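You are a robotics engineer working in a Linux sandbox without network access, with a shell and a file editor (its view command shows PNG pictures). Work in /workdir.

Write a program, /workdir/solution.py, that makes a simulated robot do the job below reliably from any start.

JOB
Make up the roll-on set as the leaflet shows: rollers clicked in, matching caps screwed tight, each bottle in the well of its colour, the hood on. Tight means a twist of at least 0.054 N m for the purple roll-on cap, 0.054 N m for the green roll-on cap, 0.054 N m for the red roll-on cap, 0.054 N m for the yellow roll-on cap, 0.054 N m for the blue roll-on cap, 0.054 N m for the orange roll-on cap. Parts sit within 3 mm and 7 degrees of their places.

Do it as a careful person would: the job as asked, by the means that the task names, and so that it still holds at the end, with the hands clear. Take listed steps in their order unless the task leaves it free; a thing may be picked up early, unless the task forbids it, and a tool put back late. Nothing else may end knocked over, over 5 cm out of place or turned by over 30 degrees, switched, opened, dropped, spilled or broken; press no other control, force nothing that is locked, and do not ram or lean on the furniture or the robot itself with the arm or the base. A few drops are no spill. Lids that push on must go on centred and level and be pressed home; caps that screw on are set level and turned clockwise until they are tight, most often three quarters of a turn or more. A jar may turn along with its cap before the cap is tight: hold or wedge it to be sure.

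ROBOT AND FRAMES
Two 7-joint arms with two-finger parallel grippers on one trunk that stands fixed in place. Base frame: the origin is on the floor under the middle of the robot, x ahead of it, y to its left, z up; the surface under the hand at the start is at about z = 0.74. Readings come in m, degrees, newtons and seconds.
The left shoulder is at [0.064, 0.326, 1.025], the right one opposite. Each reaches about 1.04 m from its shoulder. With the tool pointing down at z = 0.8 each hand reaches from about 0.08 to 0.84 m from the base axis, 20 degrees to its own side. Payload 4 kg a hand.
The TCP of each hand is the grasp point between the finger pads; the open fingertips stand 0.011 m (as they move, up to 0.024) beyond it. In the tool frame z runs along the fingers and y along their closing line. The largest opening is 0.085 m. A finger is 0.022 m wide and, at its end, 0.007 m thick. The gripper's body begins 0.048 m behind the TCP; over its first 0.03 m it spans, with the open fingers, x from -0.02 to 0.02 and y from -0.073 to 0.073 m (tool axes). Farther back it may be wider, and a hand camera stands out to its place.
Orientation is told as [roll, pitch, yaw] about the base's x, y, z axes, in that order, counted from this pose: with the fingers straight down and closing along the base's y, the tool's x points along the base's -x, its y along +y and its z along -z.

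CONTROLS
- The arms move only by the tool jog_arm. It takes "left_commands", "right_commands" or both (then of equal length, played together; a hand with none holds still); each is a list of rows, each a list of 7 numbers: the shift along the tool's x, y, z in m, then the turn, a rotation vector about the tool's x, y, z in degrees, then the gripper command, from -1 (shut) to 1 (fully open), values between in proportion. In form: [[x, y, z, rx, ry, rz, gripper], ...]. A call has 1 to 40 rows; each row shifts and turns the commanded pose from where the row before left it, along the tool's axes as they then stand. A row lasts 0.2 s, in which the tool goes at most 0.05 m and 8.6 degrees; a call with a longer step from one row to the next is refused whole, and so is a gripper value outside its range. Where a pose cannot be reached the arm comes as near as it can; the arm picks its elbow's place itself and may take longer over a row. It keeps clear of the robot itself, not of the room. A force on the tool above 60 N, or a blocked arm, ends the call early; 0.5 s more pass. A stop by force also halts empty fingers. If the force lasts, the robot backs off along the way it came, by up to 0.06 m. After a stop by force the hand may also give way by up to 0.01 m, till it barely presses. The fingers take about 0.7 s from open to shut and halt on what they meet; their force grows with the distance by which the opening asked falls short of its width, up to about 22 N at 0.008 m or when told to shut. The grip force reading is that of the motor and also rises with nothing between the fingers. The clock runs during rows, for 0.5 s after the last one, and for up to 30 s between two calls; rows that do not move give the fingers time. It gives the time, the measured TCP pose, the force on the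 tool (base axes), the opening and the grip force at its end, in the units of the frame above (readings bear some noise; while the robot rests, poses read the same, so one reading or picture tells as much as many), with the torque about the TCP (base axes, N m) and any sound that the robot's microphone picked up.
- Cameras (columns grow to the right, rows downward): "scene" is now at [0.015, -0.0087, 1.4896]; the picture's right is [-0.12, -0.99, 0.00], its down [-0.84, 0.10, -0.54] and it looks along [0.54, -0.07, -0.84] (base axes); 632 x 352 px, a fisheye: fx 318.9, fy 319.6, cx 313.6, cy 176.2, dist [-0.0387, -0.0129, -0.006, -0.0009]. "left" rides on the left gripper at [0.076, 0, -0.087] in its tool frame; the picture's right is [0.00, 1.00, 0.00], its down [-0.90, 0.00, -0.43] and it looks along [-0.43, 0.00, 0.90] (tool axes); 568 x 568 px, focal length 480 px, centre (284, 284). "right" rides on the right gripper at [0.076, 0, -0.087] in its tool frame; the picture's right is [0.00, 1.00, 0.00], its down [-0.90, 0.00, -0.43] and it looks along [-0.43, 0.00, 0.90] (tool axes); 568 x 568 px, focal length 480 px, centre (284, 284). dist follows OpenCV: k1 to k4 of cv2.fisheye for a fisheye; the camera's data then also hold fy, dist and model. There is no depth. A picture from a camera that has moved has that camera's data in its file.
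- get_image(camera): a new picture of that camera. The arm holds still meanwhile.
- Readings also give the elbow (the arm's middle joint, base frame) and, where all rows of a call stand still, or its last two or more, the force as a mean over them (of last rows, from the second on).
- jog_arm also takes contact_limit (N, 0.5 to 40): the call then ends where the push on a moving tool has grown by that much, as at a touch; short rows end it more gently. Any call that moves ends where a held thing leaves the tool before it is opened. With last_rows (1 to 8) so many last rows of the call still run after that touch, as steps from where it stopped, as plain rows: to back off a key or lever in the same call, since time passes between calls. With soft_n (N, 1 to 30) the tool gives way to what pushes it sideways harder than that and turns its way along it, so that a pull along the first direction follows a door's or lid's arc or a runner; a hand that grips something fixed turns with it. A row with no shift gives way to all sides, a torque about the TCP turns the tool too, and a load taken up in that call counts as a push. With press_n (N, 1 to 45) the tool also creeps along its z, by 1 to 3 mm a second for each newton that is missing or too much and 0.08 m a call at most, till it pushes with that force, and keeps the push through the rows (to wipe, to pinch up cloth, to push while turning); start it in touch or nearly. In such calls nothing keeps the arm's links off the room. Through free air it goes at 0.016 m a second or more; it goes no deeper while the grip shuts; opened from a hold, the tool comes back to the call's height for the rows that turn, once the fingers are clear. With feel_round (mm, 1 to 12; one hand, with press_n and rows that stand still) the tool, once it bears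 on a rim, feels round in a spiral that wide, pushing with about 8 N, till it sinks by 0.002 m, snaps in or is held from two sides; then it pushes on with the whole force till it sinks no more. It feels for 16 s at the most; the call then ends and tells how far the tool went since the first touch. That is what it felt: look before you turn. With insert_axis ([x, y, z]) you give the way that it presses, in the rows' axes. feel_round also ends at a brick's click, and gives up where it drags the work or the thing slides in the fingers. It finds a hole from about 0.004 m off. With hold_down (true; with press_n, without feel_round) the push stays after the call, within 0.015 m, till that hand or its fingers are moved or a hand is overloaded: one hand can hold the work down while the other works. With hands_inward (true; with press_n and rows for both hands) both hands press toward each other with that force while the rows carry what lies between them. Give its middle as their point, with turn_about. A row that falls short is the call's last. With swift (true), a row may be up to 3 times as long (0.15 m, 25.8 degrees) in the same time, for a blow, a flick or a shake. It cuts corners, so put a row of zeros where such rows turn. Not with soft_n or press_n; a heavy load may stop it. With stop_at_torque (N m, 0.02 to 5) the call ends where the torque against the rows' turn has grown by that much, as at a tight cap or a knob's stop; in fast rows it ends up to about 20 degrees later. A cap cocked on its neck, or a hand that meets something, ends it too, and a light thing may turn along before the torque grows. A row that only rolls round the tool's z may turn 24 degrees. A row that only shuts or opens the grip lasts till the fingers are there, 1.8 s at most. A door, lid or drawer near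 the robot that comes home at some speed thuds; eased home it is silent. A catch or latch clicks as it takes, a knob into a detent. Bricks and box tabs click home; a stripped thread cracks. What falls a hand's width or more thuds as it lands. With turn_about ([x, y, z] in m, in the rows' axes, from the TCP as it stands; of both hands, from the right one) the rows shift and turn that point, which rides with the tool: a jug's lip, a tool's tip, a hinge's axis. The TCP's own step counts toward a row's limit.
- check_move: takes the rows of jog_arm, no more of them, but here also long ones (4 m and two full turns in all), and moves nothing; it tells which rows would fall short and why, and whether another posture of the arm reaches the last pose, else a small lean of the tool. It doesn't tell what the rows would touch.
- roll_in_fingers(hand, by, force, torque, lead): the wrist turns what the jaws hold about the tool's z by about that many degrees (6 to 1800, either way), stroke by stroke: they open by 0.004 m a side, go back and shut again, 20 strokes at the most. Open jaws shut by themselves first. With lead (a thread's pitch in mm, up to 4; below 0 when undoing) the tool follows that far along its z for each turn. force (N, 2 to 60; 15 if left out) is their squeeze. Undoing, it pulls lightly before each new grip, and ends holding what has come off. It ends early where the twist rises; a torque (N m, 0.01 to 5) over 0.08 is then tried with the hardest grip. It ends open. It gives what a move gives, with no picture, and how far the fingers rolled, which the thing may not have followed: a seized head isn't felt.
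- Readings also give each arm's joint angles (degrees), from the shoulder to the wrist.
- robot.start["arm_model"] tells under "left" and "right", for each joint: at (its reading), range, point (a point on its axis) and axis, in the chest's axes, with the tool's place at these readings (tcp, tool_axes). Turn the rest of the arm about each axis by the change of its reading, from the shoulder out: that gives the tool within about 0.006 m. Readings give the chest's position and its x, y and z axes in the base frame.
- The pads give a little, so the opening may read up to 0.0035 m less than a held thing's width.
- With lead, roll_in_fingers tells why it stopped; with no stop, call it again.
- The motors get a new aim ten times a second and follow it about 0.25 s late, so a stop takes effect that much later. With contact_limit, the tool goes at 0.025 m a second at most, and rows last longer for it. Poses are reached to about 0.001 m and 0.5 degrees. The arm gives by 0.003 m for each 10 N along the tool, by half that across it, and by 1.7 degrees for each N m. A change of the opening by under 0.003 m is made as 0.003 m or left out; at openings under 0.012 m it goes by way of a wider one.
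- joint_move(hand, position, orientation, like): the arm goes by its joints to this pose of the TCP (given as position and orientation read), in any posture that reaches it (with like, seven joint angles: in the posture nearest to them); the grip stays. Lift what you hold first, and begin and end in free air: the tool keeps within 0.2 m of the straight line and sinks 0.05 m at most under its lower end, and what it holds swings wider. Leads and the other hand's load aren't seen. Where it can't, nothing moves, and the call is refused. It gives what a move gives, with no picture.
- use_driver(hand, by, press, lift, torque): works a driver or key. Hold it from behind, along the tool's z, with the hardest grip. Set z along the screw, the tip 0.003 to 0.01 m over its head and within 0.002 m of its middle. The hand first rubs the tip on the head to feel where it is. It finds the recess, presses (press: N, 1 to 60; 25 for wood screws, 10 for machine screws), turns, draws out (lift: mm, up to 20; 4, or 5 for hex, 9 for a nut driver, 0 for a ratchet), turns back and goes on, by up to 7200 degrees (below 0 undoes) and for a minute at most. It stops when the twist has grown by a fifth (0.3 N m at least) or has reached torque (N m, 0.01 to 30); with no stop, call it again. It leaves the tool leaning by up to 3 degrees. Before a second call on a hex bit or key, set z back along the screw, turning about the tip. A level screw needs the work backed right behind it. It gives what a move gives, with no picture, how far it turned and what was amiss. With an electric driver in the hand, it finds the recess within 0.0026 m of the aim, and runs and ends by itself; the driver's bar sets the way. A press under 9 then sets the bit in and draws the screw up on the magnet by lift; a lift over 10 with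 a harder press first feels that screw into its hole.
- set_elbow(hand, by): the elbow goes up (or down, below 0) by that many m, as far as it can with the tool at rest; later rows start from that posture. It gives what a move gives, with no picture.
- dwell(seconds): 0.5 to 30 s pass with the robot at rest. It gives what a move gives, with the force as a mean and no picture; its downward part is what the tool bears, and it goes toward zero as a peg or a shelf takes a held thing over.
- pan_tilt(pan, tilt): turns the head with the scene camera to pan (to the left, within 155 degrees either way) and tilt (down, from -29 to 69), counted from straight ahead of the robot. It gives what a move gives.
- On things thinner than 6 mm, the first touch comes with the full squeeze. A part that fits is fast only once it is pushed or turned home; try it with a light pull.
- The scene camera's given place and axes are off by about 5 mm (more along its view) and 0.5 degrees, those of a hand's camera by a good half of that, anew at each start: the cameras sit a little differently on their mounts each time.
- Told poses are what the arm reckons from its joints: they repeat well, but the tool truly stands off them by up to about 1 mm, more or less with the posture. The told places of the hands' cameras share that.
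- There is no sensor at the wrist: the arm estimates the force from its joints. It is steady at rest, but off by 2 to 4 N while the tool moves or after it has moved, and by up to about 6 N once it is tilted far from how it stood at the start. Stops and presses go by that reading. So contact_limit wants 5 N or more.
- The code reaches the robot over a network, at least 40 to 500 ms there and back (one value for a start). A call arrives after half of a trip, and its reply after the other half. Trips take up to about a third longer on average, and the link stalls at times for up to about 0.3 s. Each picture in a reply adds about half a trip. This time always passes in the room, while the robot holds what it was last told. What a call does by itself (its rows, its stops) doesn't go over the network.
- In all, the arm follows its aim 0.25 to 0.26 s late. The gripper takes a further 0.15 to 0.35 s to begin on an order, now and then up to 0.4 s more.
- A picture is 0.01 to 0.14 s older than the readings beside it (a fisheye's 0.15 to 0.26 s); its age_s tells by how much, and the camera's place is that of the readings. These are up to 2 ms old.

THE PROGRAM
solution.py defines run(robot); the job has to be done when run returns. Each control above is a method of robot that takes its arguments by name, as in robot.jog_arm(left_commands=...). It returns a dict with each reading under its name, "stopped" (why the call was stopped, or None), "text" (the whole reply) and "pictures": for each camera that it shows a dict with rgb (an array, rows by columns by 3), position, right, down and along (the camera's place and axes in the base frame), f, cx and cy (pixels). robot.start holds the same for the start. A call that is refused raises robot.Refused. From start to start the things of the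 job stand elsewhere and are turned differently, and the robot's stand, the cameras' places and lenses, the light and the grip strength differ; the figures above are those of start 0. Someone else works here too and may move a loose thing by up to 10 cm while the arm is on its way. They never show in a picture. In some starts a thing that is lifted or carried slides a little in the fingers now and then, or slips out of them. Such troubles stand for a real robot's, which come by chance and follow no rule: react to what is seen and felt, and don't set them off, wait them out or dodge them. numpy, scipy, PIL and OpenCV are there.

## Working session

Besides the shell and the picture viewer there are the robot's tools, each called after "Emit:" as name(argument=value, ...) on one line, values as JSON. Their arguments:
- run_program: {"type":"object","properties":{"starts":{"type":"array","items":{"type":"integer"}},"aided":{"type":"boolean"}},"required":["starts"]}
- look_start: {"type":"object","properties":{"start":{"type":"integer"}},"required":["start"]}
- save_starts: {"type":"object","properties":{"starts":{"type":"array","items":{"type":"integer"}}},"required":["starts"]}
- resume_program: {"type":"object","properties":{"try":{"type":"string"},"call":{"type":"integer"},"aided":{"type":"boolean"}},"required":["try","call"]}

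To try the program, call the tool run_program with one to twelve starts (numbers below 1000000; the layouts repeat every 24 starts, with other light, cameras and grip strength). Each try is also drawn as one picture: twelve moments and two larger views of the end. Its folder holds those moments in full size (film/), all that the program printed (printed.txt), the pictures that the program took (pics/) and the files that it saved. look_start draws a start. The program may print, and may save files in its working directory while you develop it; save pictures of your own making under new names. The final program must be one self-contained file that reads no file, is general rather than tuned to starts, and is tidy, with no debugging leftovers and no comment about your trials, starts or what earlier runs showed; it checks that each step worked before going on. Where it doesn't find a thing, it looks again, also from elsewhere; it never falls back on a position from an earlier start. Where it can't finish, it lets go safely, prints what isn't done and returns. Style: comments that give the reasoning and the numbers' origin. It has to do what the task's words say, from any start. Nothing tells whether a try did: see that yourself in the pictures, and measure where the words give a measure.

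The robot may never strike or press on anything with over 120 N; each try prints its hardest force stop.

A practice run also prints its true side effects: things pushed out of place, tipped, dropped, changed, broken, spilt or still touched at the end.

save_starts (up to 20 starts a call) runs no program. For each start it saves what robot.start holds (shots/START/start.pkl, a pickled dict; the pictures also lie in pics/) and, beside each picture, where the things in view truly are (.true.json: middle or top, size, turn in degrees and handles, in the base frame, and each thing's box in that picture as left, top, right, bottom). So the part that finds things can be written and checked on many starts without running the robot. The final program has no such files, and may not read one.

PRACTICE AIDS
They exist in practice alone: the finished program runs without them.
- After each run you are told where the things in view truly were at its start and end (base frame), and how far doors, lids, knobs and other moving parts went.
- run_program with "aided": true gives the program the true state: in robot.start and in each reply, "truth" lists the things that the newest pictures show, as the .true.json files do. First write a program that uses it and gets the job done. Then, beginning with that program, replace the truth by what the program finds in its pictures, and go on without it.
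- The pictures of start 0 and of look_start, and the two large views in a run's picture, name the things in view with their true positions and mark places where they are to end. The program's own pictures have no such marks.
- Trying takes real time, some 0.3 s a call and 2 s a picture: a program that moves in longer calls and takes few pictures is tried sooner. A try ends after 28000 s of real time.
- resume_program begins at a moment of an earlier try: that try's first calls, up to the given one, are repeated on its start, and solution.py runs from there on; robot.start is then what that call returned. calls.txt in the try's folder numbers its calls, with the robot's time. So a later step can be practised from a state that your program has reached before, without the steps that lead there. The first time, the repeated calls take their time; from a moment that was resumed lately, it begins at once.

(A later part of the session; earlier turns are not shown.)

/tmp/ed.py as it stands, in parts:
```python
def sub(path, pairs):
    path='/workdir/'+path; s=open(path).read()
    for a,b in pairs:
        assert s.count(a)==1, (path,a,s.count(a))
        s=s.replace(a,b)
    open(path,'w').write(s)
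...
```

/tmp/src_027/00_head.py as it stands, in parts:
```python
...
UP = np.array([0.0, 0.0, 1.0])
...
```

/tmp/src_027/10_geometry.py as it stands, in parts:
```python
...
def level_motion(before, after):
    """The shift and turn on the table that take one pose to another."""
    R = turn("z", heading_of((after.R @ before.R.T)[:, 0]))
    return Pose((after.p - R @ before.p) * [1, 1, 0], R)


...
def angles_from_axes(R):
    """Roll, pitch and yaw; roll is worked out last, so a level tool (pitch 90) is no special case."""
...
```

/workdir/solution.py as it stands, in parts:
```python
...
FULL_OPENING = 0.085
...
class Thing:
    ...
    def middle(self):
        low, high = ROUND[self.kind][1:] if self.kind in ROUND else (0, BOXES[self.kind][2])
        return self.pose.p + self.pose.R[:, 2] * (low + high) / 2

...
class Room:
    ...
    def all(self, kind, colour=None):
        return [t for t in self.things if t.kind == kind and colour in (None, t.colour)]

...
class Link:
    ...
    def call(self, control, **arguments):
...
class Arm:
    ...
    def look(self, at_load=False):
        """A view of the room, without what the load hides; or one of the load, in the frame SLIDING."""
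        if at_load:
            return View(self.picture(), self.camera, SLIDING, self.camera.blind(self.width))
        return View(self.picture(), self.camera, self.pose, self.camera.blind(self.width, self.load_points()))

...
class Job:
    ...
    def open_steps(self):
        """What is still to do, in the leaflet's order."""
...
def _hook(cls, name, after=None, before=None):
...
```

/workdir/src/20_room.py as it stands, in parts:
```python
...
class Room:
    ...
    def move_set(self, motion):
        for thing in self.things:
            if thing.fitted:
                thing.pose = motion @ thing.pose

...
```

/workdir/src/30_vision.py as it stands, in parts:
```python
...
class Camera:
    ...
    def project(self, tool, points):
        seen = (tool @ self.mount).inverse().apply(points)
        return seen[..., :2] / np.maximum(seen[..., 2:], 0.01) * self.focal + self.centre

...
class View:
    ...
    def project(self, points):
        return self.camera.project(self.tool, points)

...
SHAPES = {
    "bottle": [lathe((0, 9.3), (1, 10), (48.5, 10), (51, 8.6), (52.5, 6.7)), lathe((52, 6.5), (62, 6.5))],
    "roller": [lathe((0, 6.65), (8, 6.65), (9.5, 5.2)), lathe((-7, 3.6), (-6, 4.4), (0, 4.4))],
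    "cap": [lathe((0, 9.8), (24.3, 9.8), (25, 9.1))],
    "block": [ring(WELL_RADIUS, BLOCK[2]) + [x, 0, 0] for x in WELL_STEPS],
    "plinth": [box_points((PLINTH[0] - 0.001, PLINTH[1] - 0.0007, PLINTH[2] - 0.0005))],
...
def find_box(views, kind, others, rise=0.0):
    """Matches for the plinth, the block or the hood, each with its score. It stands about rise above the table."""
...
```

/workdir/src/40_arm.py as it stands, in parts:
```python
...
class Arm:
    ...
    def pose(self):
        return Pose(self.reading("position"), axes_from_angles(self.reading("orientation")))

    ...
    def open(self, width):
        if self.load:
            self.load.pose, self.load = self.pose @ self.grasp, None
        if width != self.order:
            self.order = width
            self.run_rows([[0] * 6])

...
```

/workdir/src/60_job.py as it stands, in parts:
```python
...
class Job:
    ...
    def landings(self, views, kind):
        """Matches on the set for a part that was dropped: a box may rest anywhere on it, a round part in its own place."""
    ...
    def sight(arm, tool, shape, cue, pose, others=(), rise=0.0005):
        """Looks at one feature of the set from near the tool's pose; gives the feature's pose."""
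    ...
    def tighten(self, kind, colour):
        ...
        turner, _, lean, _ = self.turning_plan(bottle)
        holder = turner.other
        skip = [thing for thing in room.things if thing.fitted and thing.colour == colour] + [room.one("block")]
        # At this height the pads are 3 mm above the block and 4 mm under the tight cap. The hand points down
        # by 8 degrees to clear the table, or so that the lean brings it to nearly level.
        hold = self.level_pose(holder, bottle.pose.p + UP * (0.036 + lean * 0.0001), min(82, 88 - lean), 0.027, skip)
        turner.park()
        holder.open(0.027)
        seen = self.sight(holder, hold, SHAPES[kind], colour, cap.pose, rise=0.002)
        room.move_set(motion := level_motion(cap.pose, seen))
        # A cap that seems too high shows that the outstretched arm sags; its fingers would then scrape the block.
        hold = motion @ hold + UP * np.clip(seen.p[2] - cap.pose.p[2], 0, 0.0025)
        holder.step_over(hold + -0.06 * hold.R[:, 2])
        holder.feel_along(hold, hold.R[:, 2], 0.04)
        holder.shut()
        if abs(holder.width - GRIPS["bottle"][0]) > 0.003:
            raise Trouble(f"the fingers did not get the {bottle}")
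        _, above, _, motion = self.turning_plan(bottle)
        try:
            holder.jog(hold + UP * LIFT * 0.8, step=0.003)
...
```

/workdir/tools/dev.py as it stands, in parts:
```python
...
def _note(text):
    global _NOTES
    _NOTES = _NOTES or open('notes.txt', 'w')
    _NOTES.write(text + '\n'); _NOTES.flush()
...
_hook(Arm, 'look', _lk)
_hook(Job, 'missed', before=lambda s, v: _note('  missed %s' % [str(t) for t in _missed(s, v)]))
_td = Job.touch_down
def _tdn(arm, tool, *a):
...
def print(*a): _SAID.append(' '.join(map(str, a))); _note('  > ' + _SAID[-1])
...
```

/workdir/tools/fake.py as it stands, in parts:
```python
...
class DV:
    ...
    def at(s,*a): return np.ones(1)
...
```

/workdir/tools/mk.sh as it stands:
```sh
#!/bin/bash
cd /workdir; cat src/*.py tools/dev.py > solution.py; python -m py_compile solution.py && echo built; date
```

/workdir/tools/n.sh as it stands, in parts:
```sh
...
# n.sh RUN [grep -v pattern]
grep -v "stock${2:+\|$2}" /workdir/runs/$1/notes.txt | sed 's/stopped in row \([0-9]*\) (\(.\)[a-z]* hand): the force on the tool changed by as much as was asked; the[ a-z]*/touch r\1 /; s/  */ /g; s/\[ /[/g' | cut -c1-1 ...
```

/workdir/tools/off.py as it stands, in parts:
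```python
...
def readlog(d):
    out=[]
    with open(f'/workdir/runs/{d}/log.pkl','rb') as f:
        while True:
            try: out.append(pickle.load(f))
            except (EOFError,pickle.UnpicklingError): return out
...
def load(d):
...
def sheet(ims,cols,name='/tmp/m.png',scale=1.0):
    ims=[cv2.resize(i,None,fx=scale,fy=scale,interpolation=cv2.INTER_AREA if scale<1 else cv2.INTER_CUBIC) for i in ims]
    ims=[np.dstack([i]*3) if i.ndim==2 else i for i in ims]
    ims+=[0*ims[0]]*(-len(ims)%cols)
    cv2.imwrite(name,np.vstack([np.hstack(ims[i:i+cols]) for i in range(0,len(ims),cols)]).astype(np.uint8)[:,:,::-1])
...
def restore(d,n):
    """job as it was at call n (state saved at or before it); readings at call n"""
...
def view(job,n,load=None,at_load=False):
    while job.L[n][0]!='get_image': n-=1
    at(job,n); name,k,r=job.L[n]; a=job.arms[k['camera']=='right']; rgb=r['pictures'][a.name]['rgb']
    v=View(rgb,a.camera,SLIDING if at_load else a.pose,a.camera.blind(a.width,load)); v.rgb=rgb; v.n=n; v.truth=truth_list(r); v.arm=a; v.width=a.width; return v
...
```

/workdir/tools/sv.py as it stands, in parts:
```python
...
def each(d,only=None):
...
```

```bash
cd /workdir; python - <<'EOF'
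exec(open('/tmp/ed.py').read())
sub('src/60_job.py',[('''        seen = self.sight(holder, hold, SHAPES[kind], colour, cap.pose, rise=0.002)
        room.move_set(motion := level_motion(cap.pose, seen))
''','''        seen = self.sight(holder, hold, SHAPES[kind], colour, cap.pose)
        found = level_motion(cap.pose, seen)
        room.move_set(found)
'''),('hold = motion @ hold + UP * np.clip','hold = found @ hold + UP * np.clip')])
sub('tools/dev.py',[("[str(t) for t in _missed(s, v)]))","[str(t) for t in _missed(s, v)]))\n_hook(Job, 'landings', lambda s, r, v, k: r and _note('  landings %s' % [(str(t), np.round(t.middle, 3), round(c, 2)) for t, c in r]))")])
EOF
sed -n 194,232p runs/027_start20/notes.txt | cut -c1-170
cat > /tmp/t17.py <<'EOF'
exec(open('/workdir/tools/sv.py').read())
for n,job,V,T in each('027_start17',[112,201,286]):
    job.room.dropped.add('block'); t0=time.time()
    print(n,[(np.round(t.pose.p,4),round(t.pose.yaw,1),round(s,2)) for t,s in find_box(V,'block',job.room.things)])
    print(n,[(np.round(t.pose.p,4),round(t.pose.yaw,1),round(s,2)) for t,s in job.landings(V,'block')], time.time()-t0)
    print([ (t['centre'],t['yaw'],t.get('tilt')) for t in T if 'well block' in t['name']])
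EOF
OMP_NUM_THREADS=1 python /tmp/t17.py
```

```text
  align [941] moved [ 3.3 -0.3 -0.4] yaw 0.00 contrast 0.76 err [ 1.   0.3 -0.4] tilt 0
  align [958] moved [-0.9  0.1 -0. ] yaw 0.00 contrast 0.66 err [ 0.1  0.4 -0. ] tilt 0
     [965 roll_in_fingers]   z=0.8671 F=[-0.5, -0.6, 1.9] 360.0
     [966 roll_in_fingers] the twist at the wrist rose to the torque asked for  z=0.8644 F=[-0.8, 0.1, 1.4] 322.0
     [967 roll_in_fingers] the twist at the wrist rose to the torque asked for  z=0.8646 F=[-2.1, 1.3, -0.1] 2.0
  align [973] moved [-1.5  0.4 -0.7] yaw 0.00 contrast 0.62 err [-0.5  0.7 -0.7] tilt 0
tighten cap green  (call 981, t=1757, real 1333, cpu 113)
  align [988] moved [-2.2  0.4 -0.1] yaw 0.00 contrast 0.80 err [-0.4  0.7 -0.1] tilt 0
  align [1005] moved [ 0.3 -0.6  1.5] yaw 0.00 contrast 0.69 err [-0.   0.1  0.5] tilt 0
     [1012 roll_in_fingers]   z=0.8691 F=[-0.7, 0.0, -0.7] 360.0
     [1013 roll_in_fingers] the twist at the wrist rose to the torque asked for  z=0.8676 F=[1.2, -0.6, 2.0] 322.0
     [1014 roll_in_fingers] the twist at the wrist rose to the torque asked for  z=0.8676 F=[-2.6, 1.2, 0.1] 2.0
  align [1020] moved [ 0.7 -1.1  1.7] yaw 0.00 contrast 0.66 err [0.3 0.6 0.7] tilt 0
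  !! [1020] the green cap does not come tight
  > the green cap does not come tight; looking again
survey   (call 1036, t=1915, real 1455, cpu 114)
  missed []
  stock hood(0.755,-0.046)
tighten cap green  (call 1110, t=2033, real 1537, cpu 131)
  align [1117] moved [-0.1  0.  -2.9] yaw 0.00 contrast 0.78 err [-0.5  0.5 -0.2] tilt 0
  align [1135] moved [ 0.2  0.6 -2.9] yaw 0.00 contrast 0.67 err [-0.3  1.1 -0.2] tilt 1
     [1142 roll_in_fingers]   z=0.8703 F=[-0.8, 0.5, 0.0] -360.0
     [1143 roll_in_fingers] the twist at the wrist rose to the torque asked for  z=0.8666 F=[-2.4, 1.4, 0.1] 322.0
     [1144 roll_in_fingers] the twist at the wrist rose to the torque asked for  z=0.8667 F=[-1.1, 1.5, -0.1] 2.0
  align [1150] moved [0.1 1.2 3.8] yaw 0.00 contrast 0.67 err [-0.3  0.7 -0.2] tilt 0
  !! [1150] the green cap does not come tight
  > the green cap does not come tight; looking again
survey   (call 1166, t=2226, real 1683, cpu 133)
  missed []
  stock hood(0.756,-0.045)
tighten cap green  (call 1242, t=2345, real 1782, cpu 148)
  align [1249] moved [-0.2 -0.5 -0.2] yaw 0.00 contrast 0.43 err [-0.3  0.5  4.6] tilt 0
  align [1266] moved [ 1.1  0.3 -3.7] yaw 0.00 contrast 0.66 err [-0.2  0.8  1.1] tilt 0
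     [1273 roll_in_fingers]   z=0.8702 F=[-1.1, 0.4, -0.1] -360.0
     [1274 roll_in_fingers]   z=0.8670 F=[-1.7, 0.7, 0.4] 360.0
     [1275 roll_in_fingers] the twist at the wrist rose to the torque asked for  z=0.8672 F=[-1.9, 1.7, 0.3] 2.0
     [1276 roll_in_fingers] the twist at the wrist rose to the torque asked for  z=0.8673 F=[-1.4, 1.2, -0.3] 2.0
  align [1283] moved [1.2 1.3 2.9] yaw 0.00 contrast 0.65 err [-0.1  0.8 -0.1] tilt 1
tighten cap red  (call 1291, t=2526, real 1937, cpu 150)
112 [(array([0.2485, 0.0553, 0.74  ]), -90.2, np.float32(0.45)), (array([0.2482, 0.0062, 0.74  ]), -89.8, np.float32(0.4)), (array([0.2489, 0.0266, 0.74  ]), -89.5, np.float32(0.46)), (array([ 0.2487, -0.0577,  0.74  ]), -89.9, np.float32(0.39))]
112 [(array([ 0.6679, -0.1401,  0.7525]), -88.9, np.float32(0.69)), (array([ 0.6669, -0.1051,  0.7527]), -88.9, np.float32(0.57)), (array([ 0.6686, -0.175 ,  0.7525]), -88.9, np.float32(0.54)), (array([0.2532, 0.0576, 0.7566]), -90.5, np.float32(0.41))] 9.912812948226929
[([0.663, -0.14, 0.767], -89.0, 16)]
201 [(array([ 0.2509, -0.0377,  0.74  ]), -89.6, np.float32(0.39)), (array([0.2509, 0.021 , 0.74  ]), -90.2, np.float32(0.38)), (array([ 0.2509, -0.1269,  0.74  ]), -89.9, np.float32(0.4)), (array([ 0.2521, -0.0836,  0.74  ]), -89.0, np.float32(0.37))]
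201 [(array([ 0.6667, -0.1399,  0.7492]), -88.8, np.float32(0.71)), (array([ 0.6669, -0.105 ,  0.7514]), -88.8, np.float32(0.53)), (array([ 0.6675, -0.1749,  0.749 ]), -88.8, np.float32(0.54)), (array([ 0.2565, -0.0457,  0.7535]), -89.3, np.float32(0.39))] 10.038353204727173
[([0.663, -0.14, 0.767], -89.0, 16)]
286 [(array([0.2524, 0.0636, 0.74  ]), -90.3, np.float32(0.39)), (array([ 0.2523, -0.0063,  0.74  ]), -90.3, np.float32(0.33)), (array([0.2522, 0.0284, 0.74  ]), -90.1, np.float32(0.37)), (array([ 0.8793, -0.6215,  0.74  ]), -76.2, np.float32(0.34))]
286 [(array([ 0.6679, -0.1399,  0.7516]), -89.0, np.float32(0.71)), (array([ 0.6672, -0.1049,  0.7518]), -88.9, np.float32(0.59)), (array([ 0.6685, -0.1749,  0.7515]), -88.9, np.float32(0.54)), (array([ 0.874 , -0.6192,  0.7521]), -77.7, np.float32(0.36))] 9.64012885093689
[([0.663, -0.14, 0.767], -89.0, 16)]
```

```bash
cd /workdir; cat tools/mk.sh; cat > tools/mode_drop.py <<'EOF'


# ---- development only: let go of parts in mid-air, to practise the recovery
_D = dict(left=None, rng=None, done=set())
_P = dict(block=0.8, bottle=0.4, roller=0.25, cap=0.35, hood=0.9)
def _armed(job, r, plan):
    if _D['rng'] is None: _D['rng'] = np.random.default_rng(int(abs(REC.start['left_position'][0] * 1e4 + REC.start['right_position'][1] * 1e6)))
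    key = job.open_steps()[0], plan.thing.kind
    _D['left'] = None
    if r and key not in _D['done']:
        _D['done'].add(key)
        if _D['rng'].random() < _P[plan.thing.kind]: _D['left'] = int(_D['rng'].integers(1, 8 if plan.thing.kind == 'hood' else 12))
_hook(Job, 'pick_up', _armed)
_cl = Arm.check_load
def _check(self):
    if self.load and _D['left'] is not None:
        _D['left'] -= 1
        if _D['left'] <= 0:
            _D['left'] = None
            _note('  INDUCED DROP [%d] %s at %s' % (REC.n, self.load, np.round(1000 * (self.pose @ self.grasp).p)))
            for w in (self.width + 0.004, 0.0):
                self.link.call('jog_arm', **{self.name + '_commands': [[0] * 6 + [2 * w / FULL_OPENING - 1]]})
    _cl(self)
Arm.check_load = _check
def _shown(job, r, arm, goal, colour):
    if arm.load.kind == 'hood':
        v = arm.look(); _note('  hood sees %s' % [round(float(v.at(c.colour, c.middle[None])[0]), 2) for c in job.room.all('cap')])
_hook(Job, 'aim', _shown)
EOF
sh tools/mk.sh; cat tools/mode_drop.py >> solution.py; python -c "import solution"; head -30 tools/fake.py; (time OMP_NUM_THREADS=1 timeout 550 python tools/fake.py 3) 2>&1 | tail -8
```

```text
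#!/bin/bash
cd /workdir; cat src/*.py tools/dev.py > solution.py; python -m py_compile solution.py && echo built; date
built
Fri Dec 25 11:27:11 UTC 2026
"""Kinematic dry run of the whole job: fake.py LAYOUT[:SEED] ..."""
exec(open('/workdir/tools/off.py').read())
import copy,traceback
def base_room(k):
    f='/tmp/room%d.pkl'%k
    if not os.path.exists(f):
        V,T,A=tagged('015_start%d'%k); job=Job(FakeRobot(readlog('015_start%d'%k)[0][2])); job.take_stock(V[:14]); r=job.room
        for t in r.things:
            if t.kind in BOXES: t.pose=tpose(T,{'block':'well block'}.get(t.kind,t.kind))
        pickle.dump(([(t.kind,t.colour,t.pose.p,t.pose.R) for t in r.things],r.foreign,r.table,readlog('015_start%d'%k)[0][2]),open(f,'wb'))
    return pickle.load(open(f,'rb'))
def scatter(room,rng):
    loose=[t for t in room.things if t.kind!='plinth']; pl=room.one('plinth'); room.things=[]
    def place(t,make,gap):
        for _ in range(3000):
            t.pose=make(); pts=t.pose.apply(t.points() if t.kind in ROUND else box_points(BOXES[t.kind],0.012))
            if room.clearance(pts)>gap and room.on_table(pts+[-0.03,0,0]): room.things.append(t); return
        raise SystemExit('no place for %s'%t)
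    U=rng.uniform
    place(pl,lambda: standing(U(0.59,0.75),U(-0.18,0.08),TABLE,U(-102,-78)),0.025)
    for t in sorted(loose,key=lambda t:t.kind not in BOXES):
        if t.kind=='hood':
            back=rng.random()<0.7
            place(t,lambda: standing(*(pl.pose.p[:2]+[U(0.08,0.13),U(-0.06,0.06)] if back and rng.random()<0.99 else (U(0.38,0.8),U(-0.3,0.3))),TABLE,U(-105,-75)),0.02)
        elif t.kind=='block': place(t,lambda: standing(U(0.37,0.62),U(-0.2,0.2),TABLE,U(-180,180)),0.02)
        elif t.kind=='bottle': place(t,lambda: standing(U(0.37,0.85),U(-0.15,0.4),TABLE),0.03)
        elif t.kind=='roller': place(t,lambda: lying(U(0.37,0.8),U(-0.45,0.1),TABLE+0.00665,U(-180,180)),0.022)
        else: place(t,lambda: lying(U(0.36,0.78),U(-0.42,0.42),TABLE+0.0098,U(-180,180)),0.022)
class Sim:
    class Refused(Exception): pass
3 set(0.64,-0.08) OK 46s 1004 aside: roller> worst 8.8 fit roller blue | arms 0.028 tighten green {'unreach fit cap blue step_over': 1} 

real	0m47.264s
user	0m45.771s
sys	0m1.448s
```

Emit:
run_program(starts=[17,21,22,23,26,29], aided=true)

```text
start 17: the program ran to its end; ended at 4434 s after 1929 calls; force stops 0; side effects: none; picture: runs/028_start17/film.png
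truly, at the start (base frame, m): dark wooden plinth middle [0.675, -0.14, 0.747], turned -90.0 degrees; bamboo well block middle [0.597, -0.171, 0.755], turned -84.0 degrees; purple lavender roll-on bottle middle [0.624, 0.049, 0.771], turned -146.0 degrees; green tea tree roll-on bottle middle [0.554, 0.002, 0.771], turned 38.0 degrees; red rosehip roll-on bottle middle [0.751, 0.121, 0.771], turned -28.0 degrees; yellow chamomile roll-on bottle middle [0.703, 0.131, 0.771], turned 97.0 degrees; blue juniper roll-on bottle middle [0.498, -0.24, 0.771], turned 2.0 degrees; orange neroli roll-on bottle middle [0.682, 0.024, 0.771], turned -109.0 degrees; clear display hood middle [0.795, -0.13, 0.794], turned -85.0 degrees; white roller insert middle [0.758, -0.28, 0.746], turned -124.0 degrees; white roller insert middle [0.405, -0.323, 0.746], turned 92.0 degrees; white roller insert middle [0.744, -0.377, 0.746], turned -83.0 degrees; white roller insert middle [0.527, -0.074, 0.746], turned -56.0 degrees; white roller insert middle [0.526, -0.316, 0.746], turned 162.0 degrees; white roller insert middle [0.587, -0.383, 0.746], turned 90.0 degrees; purple roll-on cap middle [0.805, -0.327, 0.75], turned 176.0 degrees
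truly, at the end (base frame, m): dark wooden plinth middle [0.677, -0.134, 0.747], turned -89.0 degrees; bamboo well block middle [0.677, -0.134, 0.762], turned -89.0 degrees; purple lavender roll-on bottle middle [0.676, -0.046, 0.788], turned -58.0 degrees; red rosehip roll-on bottle middle [0.677, -0.116, 0.788], turned -78.0 degrees; clear display hood middle [0.678, -0.135, 0.808], turned 91.0 degrees; red roll-on cap middle [0.677, -0.116, 0.822], turned -171.0 degrees; ring rest middle [0.595, -0.545, 0.748], turned -90.0 degrees; purple tester lipstick middle [0.672, 0.536, 0.777], turned -98.0 degrees; purple scent flask middle [0.65, -0.63, 0.779], turned -90.0 degrees
calls 1929 | the block does not go in; looking again | the fingers did not get the roller; look | the roller slipped out of the fingers; l | the green cap slipped out of the fingers | the set is not where it was; looking aga | the hood slipped out of the fingers

start 21: the program ran to its end; ended at 5704 s after 2512 calls; force stops 0; side effects: none; picture: runs/028_start21/film.png
truly, at the start (base frame, m): dark wooden plinth middle [0.605, -0.106, 0.747], turned -89.0 degrees; bamboo well block middle [0.527, -0.013, 0.755], turned 85.0 degrees; purple lavender roll-on bottle middle [0.596, 0.049, 0.771], turned -13.0 degrees; green tea tree roll-on bottle middle [0.407, -0.035, 0.771], turned -34.0 degrees; red rosehip roll-on bottle middle [0.617, 0.117, 0.771], turned -89.0 degrees; yellow chamomile roll-on bottle middle [0.389, 0.029, 0.771], turned -19.0 degrees; blue juniper roll-on bottle middle [0.775, 0.198, 0.771], turned 91.0 degrees; orange neroli roll-on bottle middle [0.672, 0.075, 0.771], turned -175.0 degrees; clear display hood middle [0.711, -0.095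, 0.794], turned 81.0 degrees; white roller insert middle [0.494, -0.193, 0.746], turned -126.0 degrees; white roller insert middle [0.74, -0.252, 0.746], turned 138.0 degrees; white roller insert middle [0.393, -0.108, 0.746], turned -35.0 degrees; white roller insert middle [0.745, -0.315, 0.746], turned 99.0 degrees; white roller insert middle [0.521, -0.289, 0.746], turned -90.0 degrees; purple roll-on cap middle [0.528, -0.352, 0.75], turned 14.0 degrees; green roll-on cap middle [0.684, 0.141, 0.75], turned 116.0 degrees
truly, at the end (base frame, m): dark wooden plinth middle [0.596, -0.107, 0.747], turned -87.0 degrees; bamboo well block middle [0.595, -0.107, 0.762], turned -87.0 degrees; purple lavender roll-on bottle middle [0.592, -0.019, 0.788], turned 81.0 degrees; green tea tree roll-on bottle middle [0.593, -0.054, 0.788], turned 58.0 degrees; red rosehip roll-on bottle middle [0.594, -0.089, 0.788], turned -144.0 degrees; yellow chamomile roll-on bottle middle [0.597, -0.124, 0.788], turned 77.0 degrees; blue juniper roll-on bottle middle [0.598, -0.159, 0.788], turned 35.0 degrees; clear display hood middle [0.659, -0.088, 0.775], turned 92.0 degrees; purple roll-on cap middle [0.592, -0.019, 0.822], turned -176.0 degrees; green roll-on cap middle [0.593, -0.054, 0.822], turned -176.0 degrees; red roll-on cap middle [0.593, -0.089, 0.822], turned -176.0 degrees; yellow roll-on cap middle [0.597, -0.124, 0.822], turned -175.0 degrees; blue roll-on cap middle [0.598, -0.159, 0.822], turned 177.0 degrees; orange roll-on cap middle [0.6, -0.194, 0.822], turned -175.0 degrees; ring rest middle [0.545, -0.495, 0.748], turned -90.0 degrees; purple scent flask middle [0.6, -0.58, 0.779], turned -90.0 degrees
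calls 2512 | the block slipped out of the fingers; lo | the purple bottle slipped out of the fin | the red bottle slipped out of the finger | the blue bottle slipped out of the finge | the orange bottle slipped out of the fin | the roller slipped out of the fingers; l | not done: fit the hood

start 22: the program ran to its end; ended at 3518 s after 1757 calls; force stops 0; side effects: none; picture: runs/028_start22/film.png
truly, at the start (base frame, m): dark wooden plinth middle [0.675, -0.04, 0.747], turned -90.0 degrees; bamboo well block middle [0.482, 0.019, 0.755], turned -152.0 degrees; purple lavender roll-on bottle middle [0.424, 0.171, 0.771], turned -168.0 degrees; green tea tree roll-on bottle middle [0.556, -0.19, 0.771], turned -126.0 degrees; red rosehip roll-on bottle middle [0.493, 0.153, 0.771], turned 143.0 degrees; yellow chamomile roll-on bottle middle [0.624, 0.111, 0.771], turned 22.0 degrees; blue juniper roll-on bottle middle [0.723, 0.152, 0.771], turned 114.0 degrees; orange neroli roll-on bottle middle [0.802, 0.188, 0.771], turned 104.0 degrees; clear display hood middle [0.79, -0.003, 0.794], turned -87.0 degrees; white roller insert middle [0.566, -0.076, 0.746], turned 3.0 degrees; white roller insert middle [0.554, -0.125, 0.746], turned 79.0 degrees; white roller insert middle [0.765, -0.229, 0.746], turned 68.0 degrees; white roller insert middle [0.434, -0.192, 0.746], turned -29.0 degrees; white roller insert middle [0.734, -0.03, 0.746], turned 6.0 degrees; purple roll-on cap middle [0.706, -0.401, 0.75], turned -166.0 degrees; green roll-on cap middle [0.625, 0.3, 0.75], turned 41.0 degrees
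truly, at the end (base frame, m): dark wooden plinth middle [0.679, -0.036, 0.747], turned -90.0 degrees; bamboo well block middle [0.679, -0.036, 0.762], turned -90.0 degrees; purple lavender roll-on bottle middle [0.679, 0.052, 0.788], turned -79.0 degrees; green tea tree roll-on bottle middle [0.679, 0.017, 0.788], turned -35.0 degrees; red rosehip roll-on bottle middle [0.679, -0.018, 0.788], turned -125.0 degrees; yellow chamomile roll-on bottle middle [0.679, -0.053, 0.788], turned 27.0 degrees; blue juniper roll-on bottle middle [0.679, -0.088, 0.788], turned 58.0 degrees; orange neroli roll-on bottle middle [0.679, -0.123, 0.788], turned 29.0 degrees; clear display hood middle [0.79, -0.003, 0.794], turned -87.0 degrees; white roller insert middle [0.566, -0.076, 0.746], turned 3.0 degrees; white roller insert middle [0.679, 0.017, 0.821], turned -164.0 degrees; white roller insert middle [0.679, 0.052, 0.821], turned -179.0 degrees; white roller insert middle [0.68, -0.018, 0.824], turned -85.0 degrees; white roller insert middle [0.734, -0.03, 0.746], turned 6.0 degrees; purple roll-on cap middle [0.706, -0.401, 0.75], turned -166.0 degrees; green roll-on cap middle [0.625, 0.3, 0.75], turned 41.0 degrees
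calls 1757 | the block does not go in; looking again | the blue bottle slipped out of the finge | the roller slipped out of the fingers; l | the roller is not where it was; looking  | the roller is not where it was; looking  | the roller is not where it was; looking  | not done: press the red roller

start 23: the program ran to its end; ended at 4360 s after 2171 calls; force stops 0; side effects: none; picture: runs/028_start23/film.png
truly, at the start (base frame, m): dark wooden plinth middle [0.659, -0.087, 0.747], turned -84.0 degrees; bamboo well block middle [0.454, -0.052, 0.755], turned -11.0 degrees; purple lavender roll-on bottle middle [0.594, 0.145, 0.771], turned -108.0 degrees; green tea tree roll-on bottle middle [0.498, 0.275, 0.771], turned 39.0 degrees; red rosehip roll-on bottle middle [0.708, 0.202, 0.771], turned 99.0 degrees; yellow chamomile roll-on bottle middle [0.641, 0.117, 0.771], turned -98.0 degrees; blue juniper roll-on bottle middle [0.699, 0.252, 0.771], turned 117.0 degrees; orange neroli roll-on bottle middle [0.424, 0.196, 0.771], turned 142.0 degrees; clear display hood middle [0.803, -0.084, 0.794], turned -92.0 degrees; white roller insert middle [0.701, -0.23, 0.746], turned 95.0 degrees; white roller insert middle [0.527, -0.263, 0.746], turned 116.0 degrees; white roller insert middle [0.731, -0.15, 0.746], turned 80.0 degrees; white roller insert middle [0.61, -0.369, 0.746], turned 93.0 degrees; white roller insert middle [0.784, -0.235, 0.746], turned -131.0 degrees; white roller insert middle [0.576, -0.22, 0.746], turned 95.0 degrees; purple roll-on cap middle [0.581, -0.432, 0.75], turned 15.0 degrees
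truly, at the end (base frame, m): dark wooden plinth middle [0.662, -0.09, 0.747], turned -84.0 degrees; bamboo well block middle [0.662, -0.09, 0.762], turned -84.0 degrees; purple lavender roll-on bottle middle [0.652, -0.003, 0.788], turned -6.0 degrees; yellow chamomile roll-on bottle middle [0.664, -0.108, 0.788], turned -92.0 degrees; clear display hood middle [0.662, -0.091, 0.808], turned -84.0 degrees; purple roll-on cap middle [0.652, -0.003, 0.822], turned -171.0 degrees; red roll-on cap middle [0.66, -0.073, 0.822], turned -177.0 degrees; ring rest middle [0.595, -0.495, 0.748], turned -90.0 degrees; purple scent flask middle [0.65, -0.58, 0.779], turned -90.0 degrees; tall gold cap middle [0.595, -0.68, 0.757], turned -90.0 degrees
calls 2171 | the block does not go in; looking again | the purple bottle slipped out of the fin | the green bottle slipped out of the fing | the roller slipped out of the fingers; l | the purple cap slipped out of the finger | the orange cap slipped out of the finger

start 26: the program ran to its end; ended at 5178 s after 2529 calls; force stops 0; side effects: none; picture: runs/028_start26/film.png
truly, at the start (base frame, m): dark wooden plinth middle [0.675, -0.04, 0.747], turned -90.0 degrees; bamboo well block middle [0.605, 0.019, 0.755], turned -91.0 degrees; purple lavender roll-on bottle middle [0.71, 0.114, 0.771], turned -72.0 degrees; green tea tree roll-on bottle middle [0.653, 0.236, 0.771], turned 44.0 degrees; red rosehip roll-on bottle middle [0.577, 0.258, 0.771], turned 70.0 degrees; yellow chamomile roll-on bottle middle [0.673, 0.309, 0.771], turned -148.0 degrees; blue juniper roll-on bottle middle [0.581, 0.368, 0.771], turned 161.0 degrees; orange neroli roll-on bottle middle [0.61, 0.191,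 0.771], turned -41.0 degrees; clear display hood middle [0.765, -0.054, 0.794], turned -100.0 degrees; white roller insert middle [0.699, -0.39, 0.746], turned 61.0 degrees; white roller insert middle [0.789, -0.25, 0.746], turned -86.0 degrees; white roller insert middle [0.508, -0.098, 0.746], turned -56.0 degrees; white roller insert middle [0.541, -0.266, 0.746], turned 107.0 degrees; white roller insert middle [0.593, -0.134, 0.746], turned -42.0 degrees; white roller insert middle [0.531, -0.152, 0.746], turned 170.0 degrees; purple roll-on cap middle [0.583, -0.332, 0.75], turned 18.0 degrees
truly, at the end (base frame, m): dark wooden plinth middle [0.675, -0.041, 0.747], turned -89.0 degrees; bamboo well block middle [0.675, -0.041, 0.762], turned -89.0 degrees; purple lavender roll-on bottle middle [0.673, 0.047, 0.788], turned 11.0 degrees; green tea tree roll-on bottle middle [0.674, 0.012, 0.788], turned 34.0 degrees; red rosehip roll-on bottle middle [0.674, -0.023, 0.788], turned 170.0 degrees; yellow chamomile roll-on bottle middle [0.675, -0.058, 0.788], turned 146.0 degrees; blue juniper roll-on bottle middle [0.676, -0.093, 0.788], turned 84.0 degrees; orange neroli roll-on bottle middle [0.677, -0.128, 0.788], turned -29.0 degrees; clear display hood middle [0.675, -0.042, 0.808], turned -89.0 degrees; purple roll-on cap middle [0.673, 0.047, 0.822], turned 70.0 degrees; green roll-on cap middle [0.674, 0.012, 0.822], turned 156.0 degrees; red roll-on cap middle [0.674, -0.023, 0.822], turned -147.0 degrees; yellow roll-on cap middle [0.675, -0.058, 0.822], turned 178.0 degrees; blue roll-on cap middle [0.676, -0.093, 0.822], turned -168.0 degrees; ring rest middle [0.595, -0.445, 0.748], turned -90.0 degrees; tall gold cap middle [0.595, -0.63, 0.757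], turned -90.0 degrees
calls 2529 | the block does not go in; looking again | the green bottle slipped out of the fing | the green bottle is nowhere to be seen;  | the green bottle is nowhere to be seen;  | the blue bottle slipped out of the finge | the orange bottle slipped out of the fin

start 29: the program ran to its end; ended at 1774 s after 966 calls; force stops 0; side effects: none; picture: runs/028_start29/film.png
truly, at the start (base frame, m): dark wooden plinth middle [0.629, 0.002, 0.747], turned -90.0 degrees; bamboo well block middle [0.426, 0.034, 0.755], turned 175.0 degrees; purple lavender roll-on bottle middle [0.57, 0.381, 0.771], turned 156.0 degrees; green tea tree roll-on bottle middle [0.497, 0.285, 0.771], turned 10.0 degrees; red rosehip roll-on bottle middle [0.6, 0.157, 0.771], turned 57.0 degrees; yellow chamomile roll-on bottle middle [0.65, 0.215, 0.771], turned -163.0 degrees; blue juniper roll-on bottle middle [0.412, 0.206, 0.771], turned 173.0 degrees; orange neroli roll-on bottle middle [0.622, 0.279, 0.771], turned 101.0 degrees; clear display hood middle [0.736, -0.02, 0.794], turned -81.0 degrees; white roller insert middle [0.685, -0.305, 0.746], turned 99.0 degrees; white roller insert middle [0.392, -0.124, 0.746], turned 149.0 degrees; white roller insert middle [0.451, -0.134, 0.746], turned 149.0 degrees; white roller insert middle [0.543, -0.037, 0.746], turned -112.0 degrees; white roller insert middle [0.655, -0.342, 0.746], turned 54.0 degrees; white roller insert middle [0.697, -0.196, 0.746], turned 27.0 degrees; purple roll-on cap middle [0.535, -0.099, 0.75], turned -96.0 degrees
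truly, at the end (base frame, m): dark wooden plinth middle [0.631, 0.002, 0.747], turned -90.0 degrees; bamboo well block middle [0.631, 0.002, 0.762], turned -90.0 degrees; purple lavender roll-on bottle middle [0.63, 0.09, 0.788], turned -114.0 degrees; green tea tree roll-on bottle middle [0.631, 0.055, 0.788], turned 101.0 degrees; red rosehip roll-on bottle middle [0.631, 0.02, 0.788], turned 147.0 degrees; yellow chamomile roll-on bottle middle [0.631, -0.015, 0.788], turned -73.0 degrees; blue juniper roll-on bottle middle [0.631, -0.051, 0.788], turned -98.0 degrees; orange neroli roll-on bottle middle [0.631, -0.085, 0.788], turned -169.0 degrees; clear display hood middle [0.736, -0.02, 0.794], turned -81.0 degrees; white roller insert middle [0.631, 0.02, 0.821], turned -177.0 degrees; white roller insert middle [0.63, 0.09, 0.821], turned 165.0 degrees; white roller insert middle [0.556, 0.02, 0.749], turned 174.0 degrees; white roller insert middle [0.647, 0.198, 0.747], turned -54.0 degrees; white roller insert middle [0.631, 0.055, 0.821], turned 165.0 degrees; purple roll-on cap middle [0.535, -0.099, 0.75], turned -96.0 degrees; green roll-on cap middle [0.611, 0.405, 0.75], turned 89.0 degrees
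calls 966 | the roller slipped out of the fingers; l | the roller slipped out of the fingers; l | the roller is not where it was; looking  | the roller is not where it was; looking  | the roller is not where it was; looking  | not done: fit the yellow roller
```

```bash
cd /workdir; for s in 17 21 22 23 26 29; do echo "== $s"; grep -E '!!|INDUCED|landings|hood sees|ASIDE' runs/028_start$s/notes.txt | sed 's/np.float32//g; s/np.float64//g; s/array//g; s/ out of the fingers//' | cut -c1-170; done
```

```text
== 17
  INDUCED DROP [113] block at [ 676. -141.  757.]
  !! [222] the block does not go in
  INDUCED DROP [370] purple bottle at [676. -47. 757.]
  INDUCED DROP [405] green bottle at [676. -82. 757.]
  !! [553] the fingers did not get the roller
  INDUCED DROP [712] roller at [677. -82. 832.]
  !! [714] the roller slipped
  landings [('green roller', ([ 0.7, -0.1,  0.8]), 0.64)]
  plan ASIDE (0.52,0.00) roller (0.758,-0.281) right (0, 10, 0) cost 7.1
  INDUCED DROP [1110] green cap at [604. -46. 842.]
  !! [1112] the green cap slipped
  landings [('green cap', ([ 0.7, -0.1,  0.8]), -0.01)]
  landings [('green cap', ([ 0.7, -0.1,  0.8]), -0.01)]
  landings [('green cap', ([ 0.7, -0.1,  0.8]), -0.01)]
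  landings [('green cap', ([ 0.7, -0.1,  0.8]), -0.01)]
  landings [('green cap', ([ 0.7, -0.1,  0.8]), -0.01)]
  plan ASIDE (0.52,0.12) hood (0.795,-0.130) right (105, 10, 0) cost 1.5
  plan ASIDE (0.48,-0.04) orange cap (0.734,-0.095) right (72, 0, 0) cost 11.2
  !! [1781] the set is not where it was
  INDUCED DROP [1782] hood at [ 677. -134.  880.]
  !! [1784] the hood slipped
  landings [('hood', ([ 0.7, -0.1,  0.8]), (1.28)), ('hood', ([ 0.7, -0.1,  0.8]), (1.28)), ('hood', ([ 0.7, -0.1,  0.8]), (1.28)), ('hood', ([ 0.8, -0.5,  0.8]), (0.35))
  plan ASIDE (0.56,0.16) hood (0.677,-0.135) right (165, 0, 0) cost 0.3
  hood sees [0.37, 0.28, 0.36, 0.4, 0.26, 0.29]
== 21
  !! [91] joint_move was refused: it found no way there; nothing moved
  INDUCED DROP [118] block at [ 545. -108.  844.]
  !! [120] the block slipped
  landings [('block', ([ 0.5, -0.1,  0.8]), (0.61)), ('block', ([ 0.5, -0.1,  0.8]), (0.5)), ('block', ([ 0.5, -0.1,  0.8]), (0.49)), ('block', ([ 0.5, -0.2,  0.8]), (0.3
  INDUCED DROP [270] purple bottle at [603. -19. 789.]
  !! [272] the purple bottle slipped
  landings [('purple bottle', ([ 0.6, -0. ,  0.8]), 0.6)]
  landings [('green bottle', ([ 0.6, -0.1,  0.8]), (0.0))]
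  landings [('green bottle', ([ 0.6, -0.1,  0.8]), (0.0))]
  landings [('green bottle', ([ 0.6, -0.1,  0.8]), (0.0))]
  landings [('green bottle', ([ 0.6, -0.1,  0.8]), (0.0))]
  landings [('green bottle', ([ 0.6, -0.1,  0.8]), (0.0))]
  INDUCED DROP [408] red bottle at [606. -89. 782.]
  !! [410] the red bottle slipped
  landings [('red bottle', ([ 0.6, -0.1,  0.8]), 0.6)]
  landings [('yellow bottle', ([ 0.6, -0.1,  0.8]), (0.0))]
  landings [('yellow bottle', ([ 0.6, -0.1,  0.8]), (0.0))]
  landings [('yellow bottle', ([ 0.6, -0.1,  0.8]), (0.0))]
  INDUCED DROP [545] blue bottle at [ 607. -159.  781.]
  !! [547] the blue bottle slipped
  landings [('blue bottle', ([ 0.6, -0.2,  0.8]), 0.6)]
  landings [('orange bottle', ([ 0.6, -0.2,  0.8]), (0.35))]
  INDUCED DROP [653] orange bottle at [ 608. -194.  782.]
  !! [655] the orange bottle slipped
  landings [('orange bottle', ([ 0.6, -0.2,  0.8]), 0.6)]
  INDUCED DROP [759] roller at [530. -56. 811.]
  !! [761] the roller slipped
  landings [('purple roller', ([ 0.6, -0. ,  0.8]), -0.03)]
  INDUCED DROP [918] roller at [582.  82. 875.]
  !! [920] the roller slipped
  landings [('green roller', ([ 0.6, -0.1,  0.8]), -0.01)]
  INDUCED DROP [1129] roller at [ 533. -161.  825.]
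  !! [1131] the roller slipped
  landings [('yellow roller', ([ 0.6, -0.1,  0.8]), 0.36)]
  plan ASIDE (0.48,-0.08) roller (0.745,-0.314) right (180, 3, 0) cost 5.8
  plan ASIDE (0.48,-0.08) roller (0.740,-0.252) right (180, 3, 0) cost 4.3
  INDUCED DROP [1678] orange cap at [ 609. -194.  837.]
  !! [1680] the orange cap slipped
  landings [('orange cap', ([ 0.6, -0.2,  0.8]), 0.72)]
  !! [2083] the set is not where it was
  INDUCED DROP [2085] hood at [711. -94. 830.]
  !! [2087] the hood slipped
  landings [('hood', ([ 0.6, -0.6,  0.8]), (0.35)), ('hood', ([ 0.6, -0.1,  0.8]), (0.35)), ('hood', ([0.5, 0.3, 0.8]), (0.24)), ('hood', ([0.4, 0.3, 0.8]), (0.23))]
  !! [2170] the set is not where it was
  landings [('hood', ([ 0.7, -0.5,  0.8]), (0.5)), ('hood', ([ 0.7, -0.5,  0.8]), (0.4)), ('hood', ([ 0.6, -0.6,  0.8]), (0.41)), ('hood', ([0.5, 0.3, 0.8]), (0.25))]
  !! [2256] the hood is not where it was
  landings [('hood', ([ 0.6, -0.1,  0.8]), (0.53)), ('hood', ([0.4, 0.3, 0.8]), (0.36)), ('hood', ([ 0.7, -0.2,  0.8]), (0.27)), ('hood', ([ 0.7, -0.3,  0.8]), (0.23))]
  plan ASIDE (0.48,0.16) hood (0.626,-0.123) right (30, 0, 0) cost 0.1
  !! [2339] the hood is not where it was
  landings [('hood', ([ 0.6, -0.6,  0.8]), (0.46)), ('hood', ([ 0.6, -0.1,  0.8]), (0.44)), ('hood', ([ 0.7, -0.6,  0.8]), (0.41)), ('hood', ([ 0.6, -0.3,  0.8]), (0.36))
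  !! [2427] the hood is not where it was
  landings [('hood', ([ 0.7, -0.5,  0.8]), (0.34)), ('hood', ([ 0.6, -0.1,  0.8]), (0.35)), ('hood', ([ 0.6, -0.2,  0.8]), (0.36)), ('hood', ([ 0.6, -0.1,  0.8]), (0.38))
  plan ASIDE (0.44,-0.44) hood (0.600,-0.241) right (240, 0, 0) cost 0.3
  !! [2509] the hood is not where it was
== 22
  INDUCED DROP [125] block at [676. -41. 757.]
  !! [243] the block does not go in
  INDUCED DROP [532] blue bottle at [676. -89. 780.]
  !! [534] the blue bottle slipped
  landings [('blue bottle', ([ 0.7, -0.1,  0.8]), 0.6)]
  landings [('orange bottle', ([ 0.7, -0.1,  0.8]), (0.27))]
  INDUCED DROP [644] orange bottle at [ 676. -125.  756.]
  INDUCED DROP [783] roller at [601.  15. 855.]
  !! [785] the roller slipped
  landings [('red roller', ([ 0.7, -0. ,  0.8]), 0.0)]
  !! [876] the roller is not where it was
  landings [('red roller', ([ 0.7, -0. ,  0.8]), -0.04)]
  !! [966] the roller is not where it was
  landings [('red roller', ([ 0.7, -0. ,  0.8]), -0.02)]
  !! [1051] the roller is not where it was
  landings [('red roller', ([ 0.7, -0. ,  0.8]), -0.01)]
  !! [1136] the roller is not where it was
  landings [('red roller', ([ 0.7, -0. ,  0.8]), -0.03)]
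  !! [1271] the red roller did not snap in
  !! [1366] the red roller did not snap in
  !! [1462] the red roller did not snap in
  !! [1557] the red roller did not snap in
  !! [1651] the red roller did not snap in
  !! [1749] the red roller did not snap in
== 23
  INDUCED DROP [122] block at [658. -87. 757.]
  !! [230] the block does not go in
  INDUCED DROP [385] purple bottle at [650.  -2. 783.]
  !! [387] the purple bottle slipped
  landings [('purple bottle', ([ 0.7, -0. ,  0.8]), 0.6)]
  landings [('green bottle', ([ 0.7, -0. ,  0.8]), (0.0))]
  landings [('green bottle', ([ 0.7, -0. ,  0.8]), (0.0))]
  landings [('green bottle', ([ 0.7, -0. ,  0.8]), (0.0))]
  landings [('green bottle', ([ 0.7, -0. ,  0.8]), (0.0))]
  landings [('green bottle', ([ 0.7, -0. ,  0.8]), (0.0))]
  INDUCED DROP [493] green bottle at [653. -37. 784.]
  !! [495] the green bottle slipped
  landings [('green bottle', ([ 0.7, -0. ,  0.8]), 0.6)]
  landings [('red bottle', ([ 0.7, -0.1,  0.8]), (0.0))]
  landings [('red bottle', ([ 0.7, -0.1,  0.8]), (0.0))]
  landings [('red bottle', ([ 0.7, -0.1,  0.8]), (0.0))]
  landings [('red bottle', ([ 0.7, -0.1,  0.8]), (0.0))]
  INDUCED DROP [832] roller at [659. -71. 832.]
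  !! [834] the roller slipped
  landings [('red roller', ([ 0.7, -0.1,  0.8]), 0.59)]
  plan ASIDE (0.48,-0.08) roller (0.702,-0.230) right (270, 0, 0) cost 8.1
  plan ASIDE (0.52,-0.08) roller (0.784,-0.234) right (0, 10, 0) cost 5.2
  INDUCED DROP [1153] purple cap at [ 696.   67. 1055.]
  !! [1155] the purple cap slipped
  landings [('purple cap', ([ 0.7, -0. ,  0.8]), 0.0)]
  landings [('purple cap', ([ 0.7, -0. ,  0.8]), 0.0)]
  landings [('purple cap', ([ 0.7, -0. ,  0.8]), 0.0)]
  landings [('purple cap', ([ 0.7, -0. ,  0.8]), 0.0)]
  landings [('purple cap', ([ 0.7, -0. ,  0.8]), 0.0)]
  landings [('purple cap', ([ 0.7, -0. ,  0.8]), 0.0)]
  !! [1292] joint_move was refused: it found no way there; nothing moved
  INDUCED DROP [1474] orange cap at [ 604. -219.  837.]
  !! [1476] the orange cap slipped
  landings [('orange cap', ([ 0.7, -0.2,  0.8]), -0.01)]
  hood sees [0.16, 0.21, 0.0, 0.02, 0.48, 0.01]
  INDUCED DROP [1913] hood at [663. -90. 838.]
  !! [1915] the hood slipped
  landings [('hood', ([ 0.7, -0.1,  0.8]), (1.29)), ('hood', ([ 0.7, -0.6,  0.8]), (0.4)), ('hood', ([0.7, 0. , 0.8]), (0.29)), ('hood', ([0.7, 0. , 0.8]), (0.29))]
  plan ASIDE (0.48,0.16) hood (0.662,-0.091) right (300, 0, 0) cost 0.3
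  !! [2043] the set is not where it was
  landings [('hood', ([0.5, 0.2, 0.8]), (0.91)), ('hood', ([ 0.7, -0.5,  0.8]), (0.28)), ('hood', ([ 0.6, -0.6,  0.8]), (0.3)), ('hood', ([0.7, 0.3, 0.8]), (0.23))]
  hood sees [0.17, 0.24, 0.0, 0.0, 0.48, nan]
== 26
  INDUCED DROP [127] block at [675. -40. 757.]
  !! [240] the block does not go in
  INDUCED DROP [436] green bottle at [711.  21. 862.]
  !! [438] the green bottle slipped
  landings [('green bottle', ([0.7, 0. , 0.8]), (0.0))]
  landings [('green bottle', ([0.7, 0. , 0.8]), (0.0))]
  landings [('green bottle', ([0.7, 0. , 0.8]), (0.0))]
  landings [('green bottle', ([0.7, 0. , 0.8]), (0.0))]
  landings [('green bottle', ([0.7, 0. , 0.8]), (0.0))]
  !! [517] the green bottle is nowhere to be seen
  landings [('green bottle', ([0.7, 0. , 0.8]), (0.0))]
  landings [('green bottle', ([0.7, 0. , 0.8]), (0.0))]
  landings [('green bottle', ([0.7, 0. , 0.8]), (0.0))]
  landings [('green bottle', ([0.7, 0. , 0.8]), (0.0))]
  landings [('green bottle', ([0.7, 0. , 0.8]), (0.0))]
  !! [592] the green bottle is nowhere to be seen
  landings [('green bottle', ([0.7, 0. , 0.8]), (0.0))]
  landings [('green bottle', ([0.7, 0. , 0.8]), (0.0))]
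  landings [('green bottle', ([0.7, 0. , 0.8]), (0.0))]
  landings [('green bottle', ([0.7, 0. , 0.8]), (0.0))]
  landings [('green bottle', ([0.7, 0. , 0.8]), (0.0))]
  plan ASIDE (0.36,-0.44) hood (0.765,-0.054) right (150, 10, 0) cost 2.4
  INDUCED DROP [689] hood at [ 360. -440.  740.]
  INDUCED DROP [808] blue bottle at [581. 367. 830.]
  !! [810] the blue bottle slipped
  landings [('blue bottle', ([ 0.7, -0.1,  0.8]), (0.0))]
  landings [('blue bottle', ([ 0.7, -0.1,  0.8]), (0.0))]
  INDUCED DROP [954] orange bottle at [ 674. -130.  779.]
  !! [956] the orange bottle slipped
  landings [('orange bottle', ([ 0.7, -0.1,  0.8]), 0.6)]
  INDUCED DROP [1107] roller at [ 563. -288.  929.]
  !! [1109] the roller slipped
  landings [('green roller', ([0.7, 0. , 0.8]), -0.01)]
  INDUCED DROP [1260] roller at [662. 109. 885.]
  !! [1262] the roller slipped
  landings [('red roller', ([ 0.7, -0. ,  0.8]), -0.02)]
  INDUCED DROP [1418] roller at [600. -24. 811.]
  !! [1420] the roller slipped
  landings [('yellow roller', ([ 0.7, -0.1,  0.8]), -0.02)]
  !! [1619] joint_move was refused: it found no way there; nothing moved
  plan ASIDE (0.48,-0.20) blue cap (0.609,-0.390) right (0, -3, 0) cost 4.9
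  INDUCED DROP [1800] red cap at [673. -23. 836.]
  !! [1802] the red cap slipped
  landings [('red cap', ([ 0.7, -0. ,  0.8]), 0.72)]
  landings [('yellow cap', ([ 0.7, -0.1,  0.8]), -0.01)]
  landings [('yellow cap', ([ 0.7, -0.1,  0.8]), -0.01)]
  landings [('yellow cap', ([ 0.7, -0.1,  0.8]), -0.01)]
  INDUCED DROP [1917] yellow cap at [674. -59. 837.]
  !! [1919] the yellow cap slipped
  landings [('yellow cap', ([ 0.7, -0.1,  0.8]), 0.68)]
  landings [('blue cap', ([ 0.7, -0.1,  0.8]), -0.0)]
  landings [('blue cap', ([ 0.7, -0.1,  0.8]), -0.0)]
  INDUCED DROP [2035] blue cap at [673. -93. 815.]
  INDUCED DROP [2403] hood at [ 359. -441.  830.]
  !! [2405] the hood slipped
  landings [('hood', ([ 0.4, -0.4,  0.8]), (1.19)), ('hood', ([ 0.4, -0.4,  0.8]), (1.19)), ('hood', ([ 0.4, -0.4,  0.8]), (1.19)), ('hood', ([ 0.8, -0.2,  0.8]), (0.35))
  hood sees [0.31, 0.29, 0.34, 0.31, 0.27, 0.23]
== 29
  INDUCED DROP [379] roller at [556.  20. 825.]
  !! [381] the roller slipped
  landings [('green roller', ([0.6, 0.1, 0.8]), -0.02)]
  INDUCED DROP [579] roller at [609. 171. 862.]
  !! [581] the roller slipped
  landings [('yellow roller', ([ 0.6, -0. ,  0.8]), -0.01)]
  !! [713] the roller is not where it was
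  landings [('yellow roller', ([ 0.6, -0. ,  0.8]), -0.03)]
  !! [800] the roller is not where it was
  landings [('yellow roller', ([ 0.6, -0. ,  0.8]), -0.0)]
  !! [885] the roller is not where it was
  landings [('yellow roller', ([ 0.6, -0. ,  0.8]), -0.03)]
```

```bash
cd /workdir; cat > /tmp/h1.py <<'EOF'
exec(open('/workdir/tools/off.py').read())
ims=[]
for d,n in (('028_start17',1781),('028_start21',2083),('028_start23',2043),('028_start26',2600)):
    job=restore(d,min(n,len(readlog(d))-1)); v=view(job,min(n,len(job.L)-1)); im=v.rgb.copy()
    for c in job.room.all('cap'):
        u=v.project(c.middle[None])[0]; cv2.circle(im,tuple(int(x) for x in u),3,(255,0,255),1)
    print(d,v.n,v.tool.p,angles_from_axes(v.tool.R),[round(float(v.at(c.colour,c.middle[None])[0]),2) for c in job.room.all('cap')])
    ims.append(im)
sheet(ims,2)
EOF
OMP_NUM_THREADS=1 python /tmp/h1.py
```

```text
028_start17 1781 [ 0.678  -0.1357  0.9821] [0.10000000000000002, 6.212020862233433e-18, 90.60000000000001] [0.1, 0.18, 0.0, 0.03, 0.49, 0.0]
028_start21 2083 [ 0.6071 -0.1067  0.9824] [-0.10000000000000002, 0.19999999999999998, 106.0] [nan, 0.2, 0.0, 0.01, 0.51, 0.0]
028_start23 2043 [ 0.6623 -0.0911  0.9818] [0.09999999999999996, 6.212020862233431e-18, -83.20000000000002] [0.15, 0.24, 0.0, 0.0, 0.48, 0.0]
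028_start26 2509 [ 0.6722 -0.0423  0.9829] [0.3, 9.599999999999998, -178.8] [0.3, 0.28, 0.31, 0.31, 0.24, 0.19]
```

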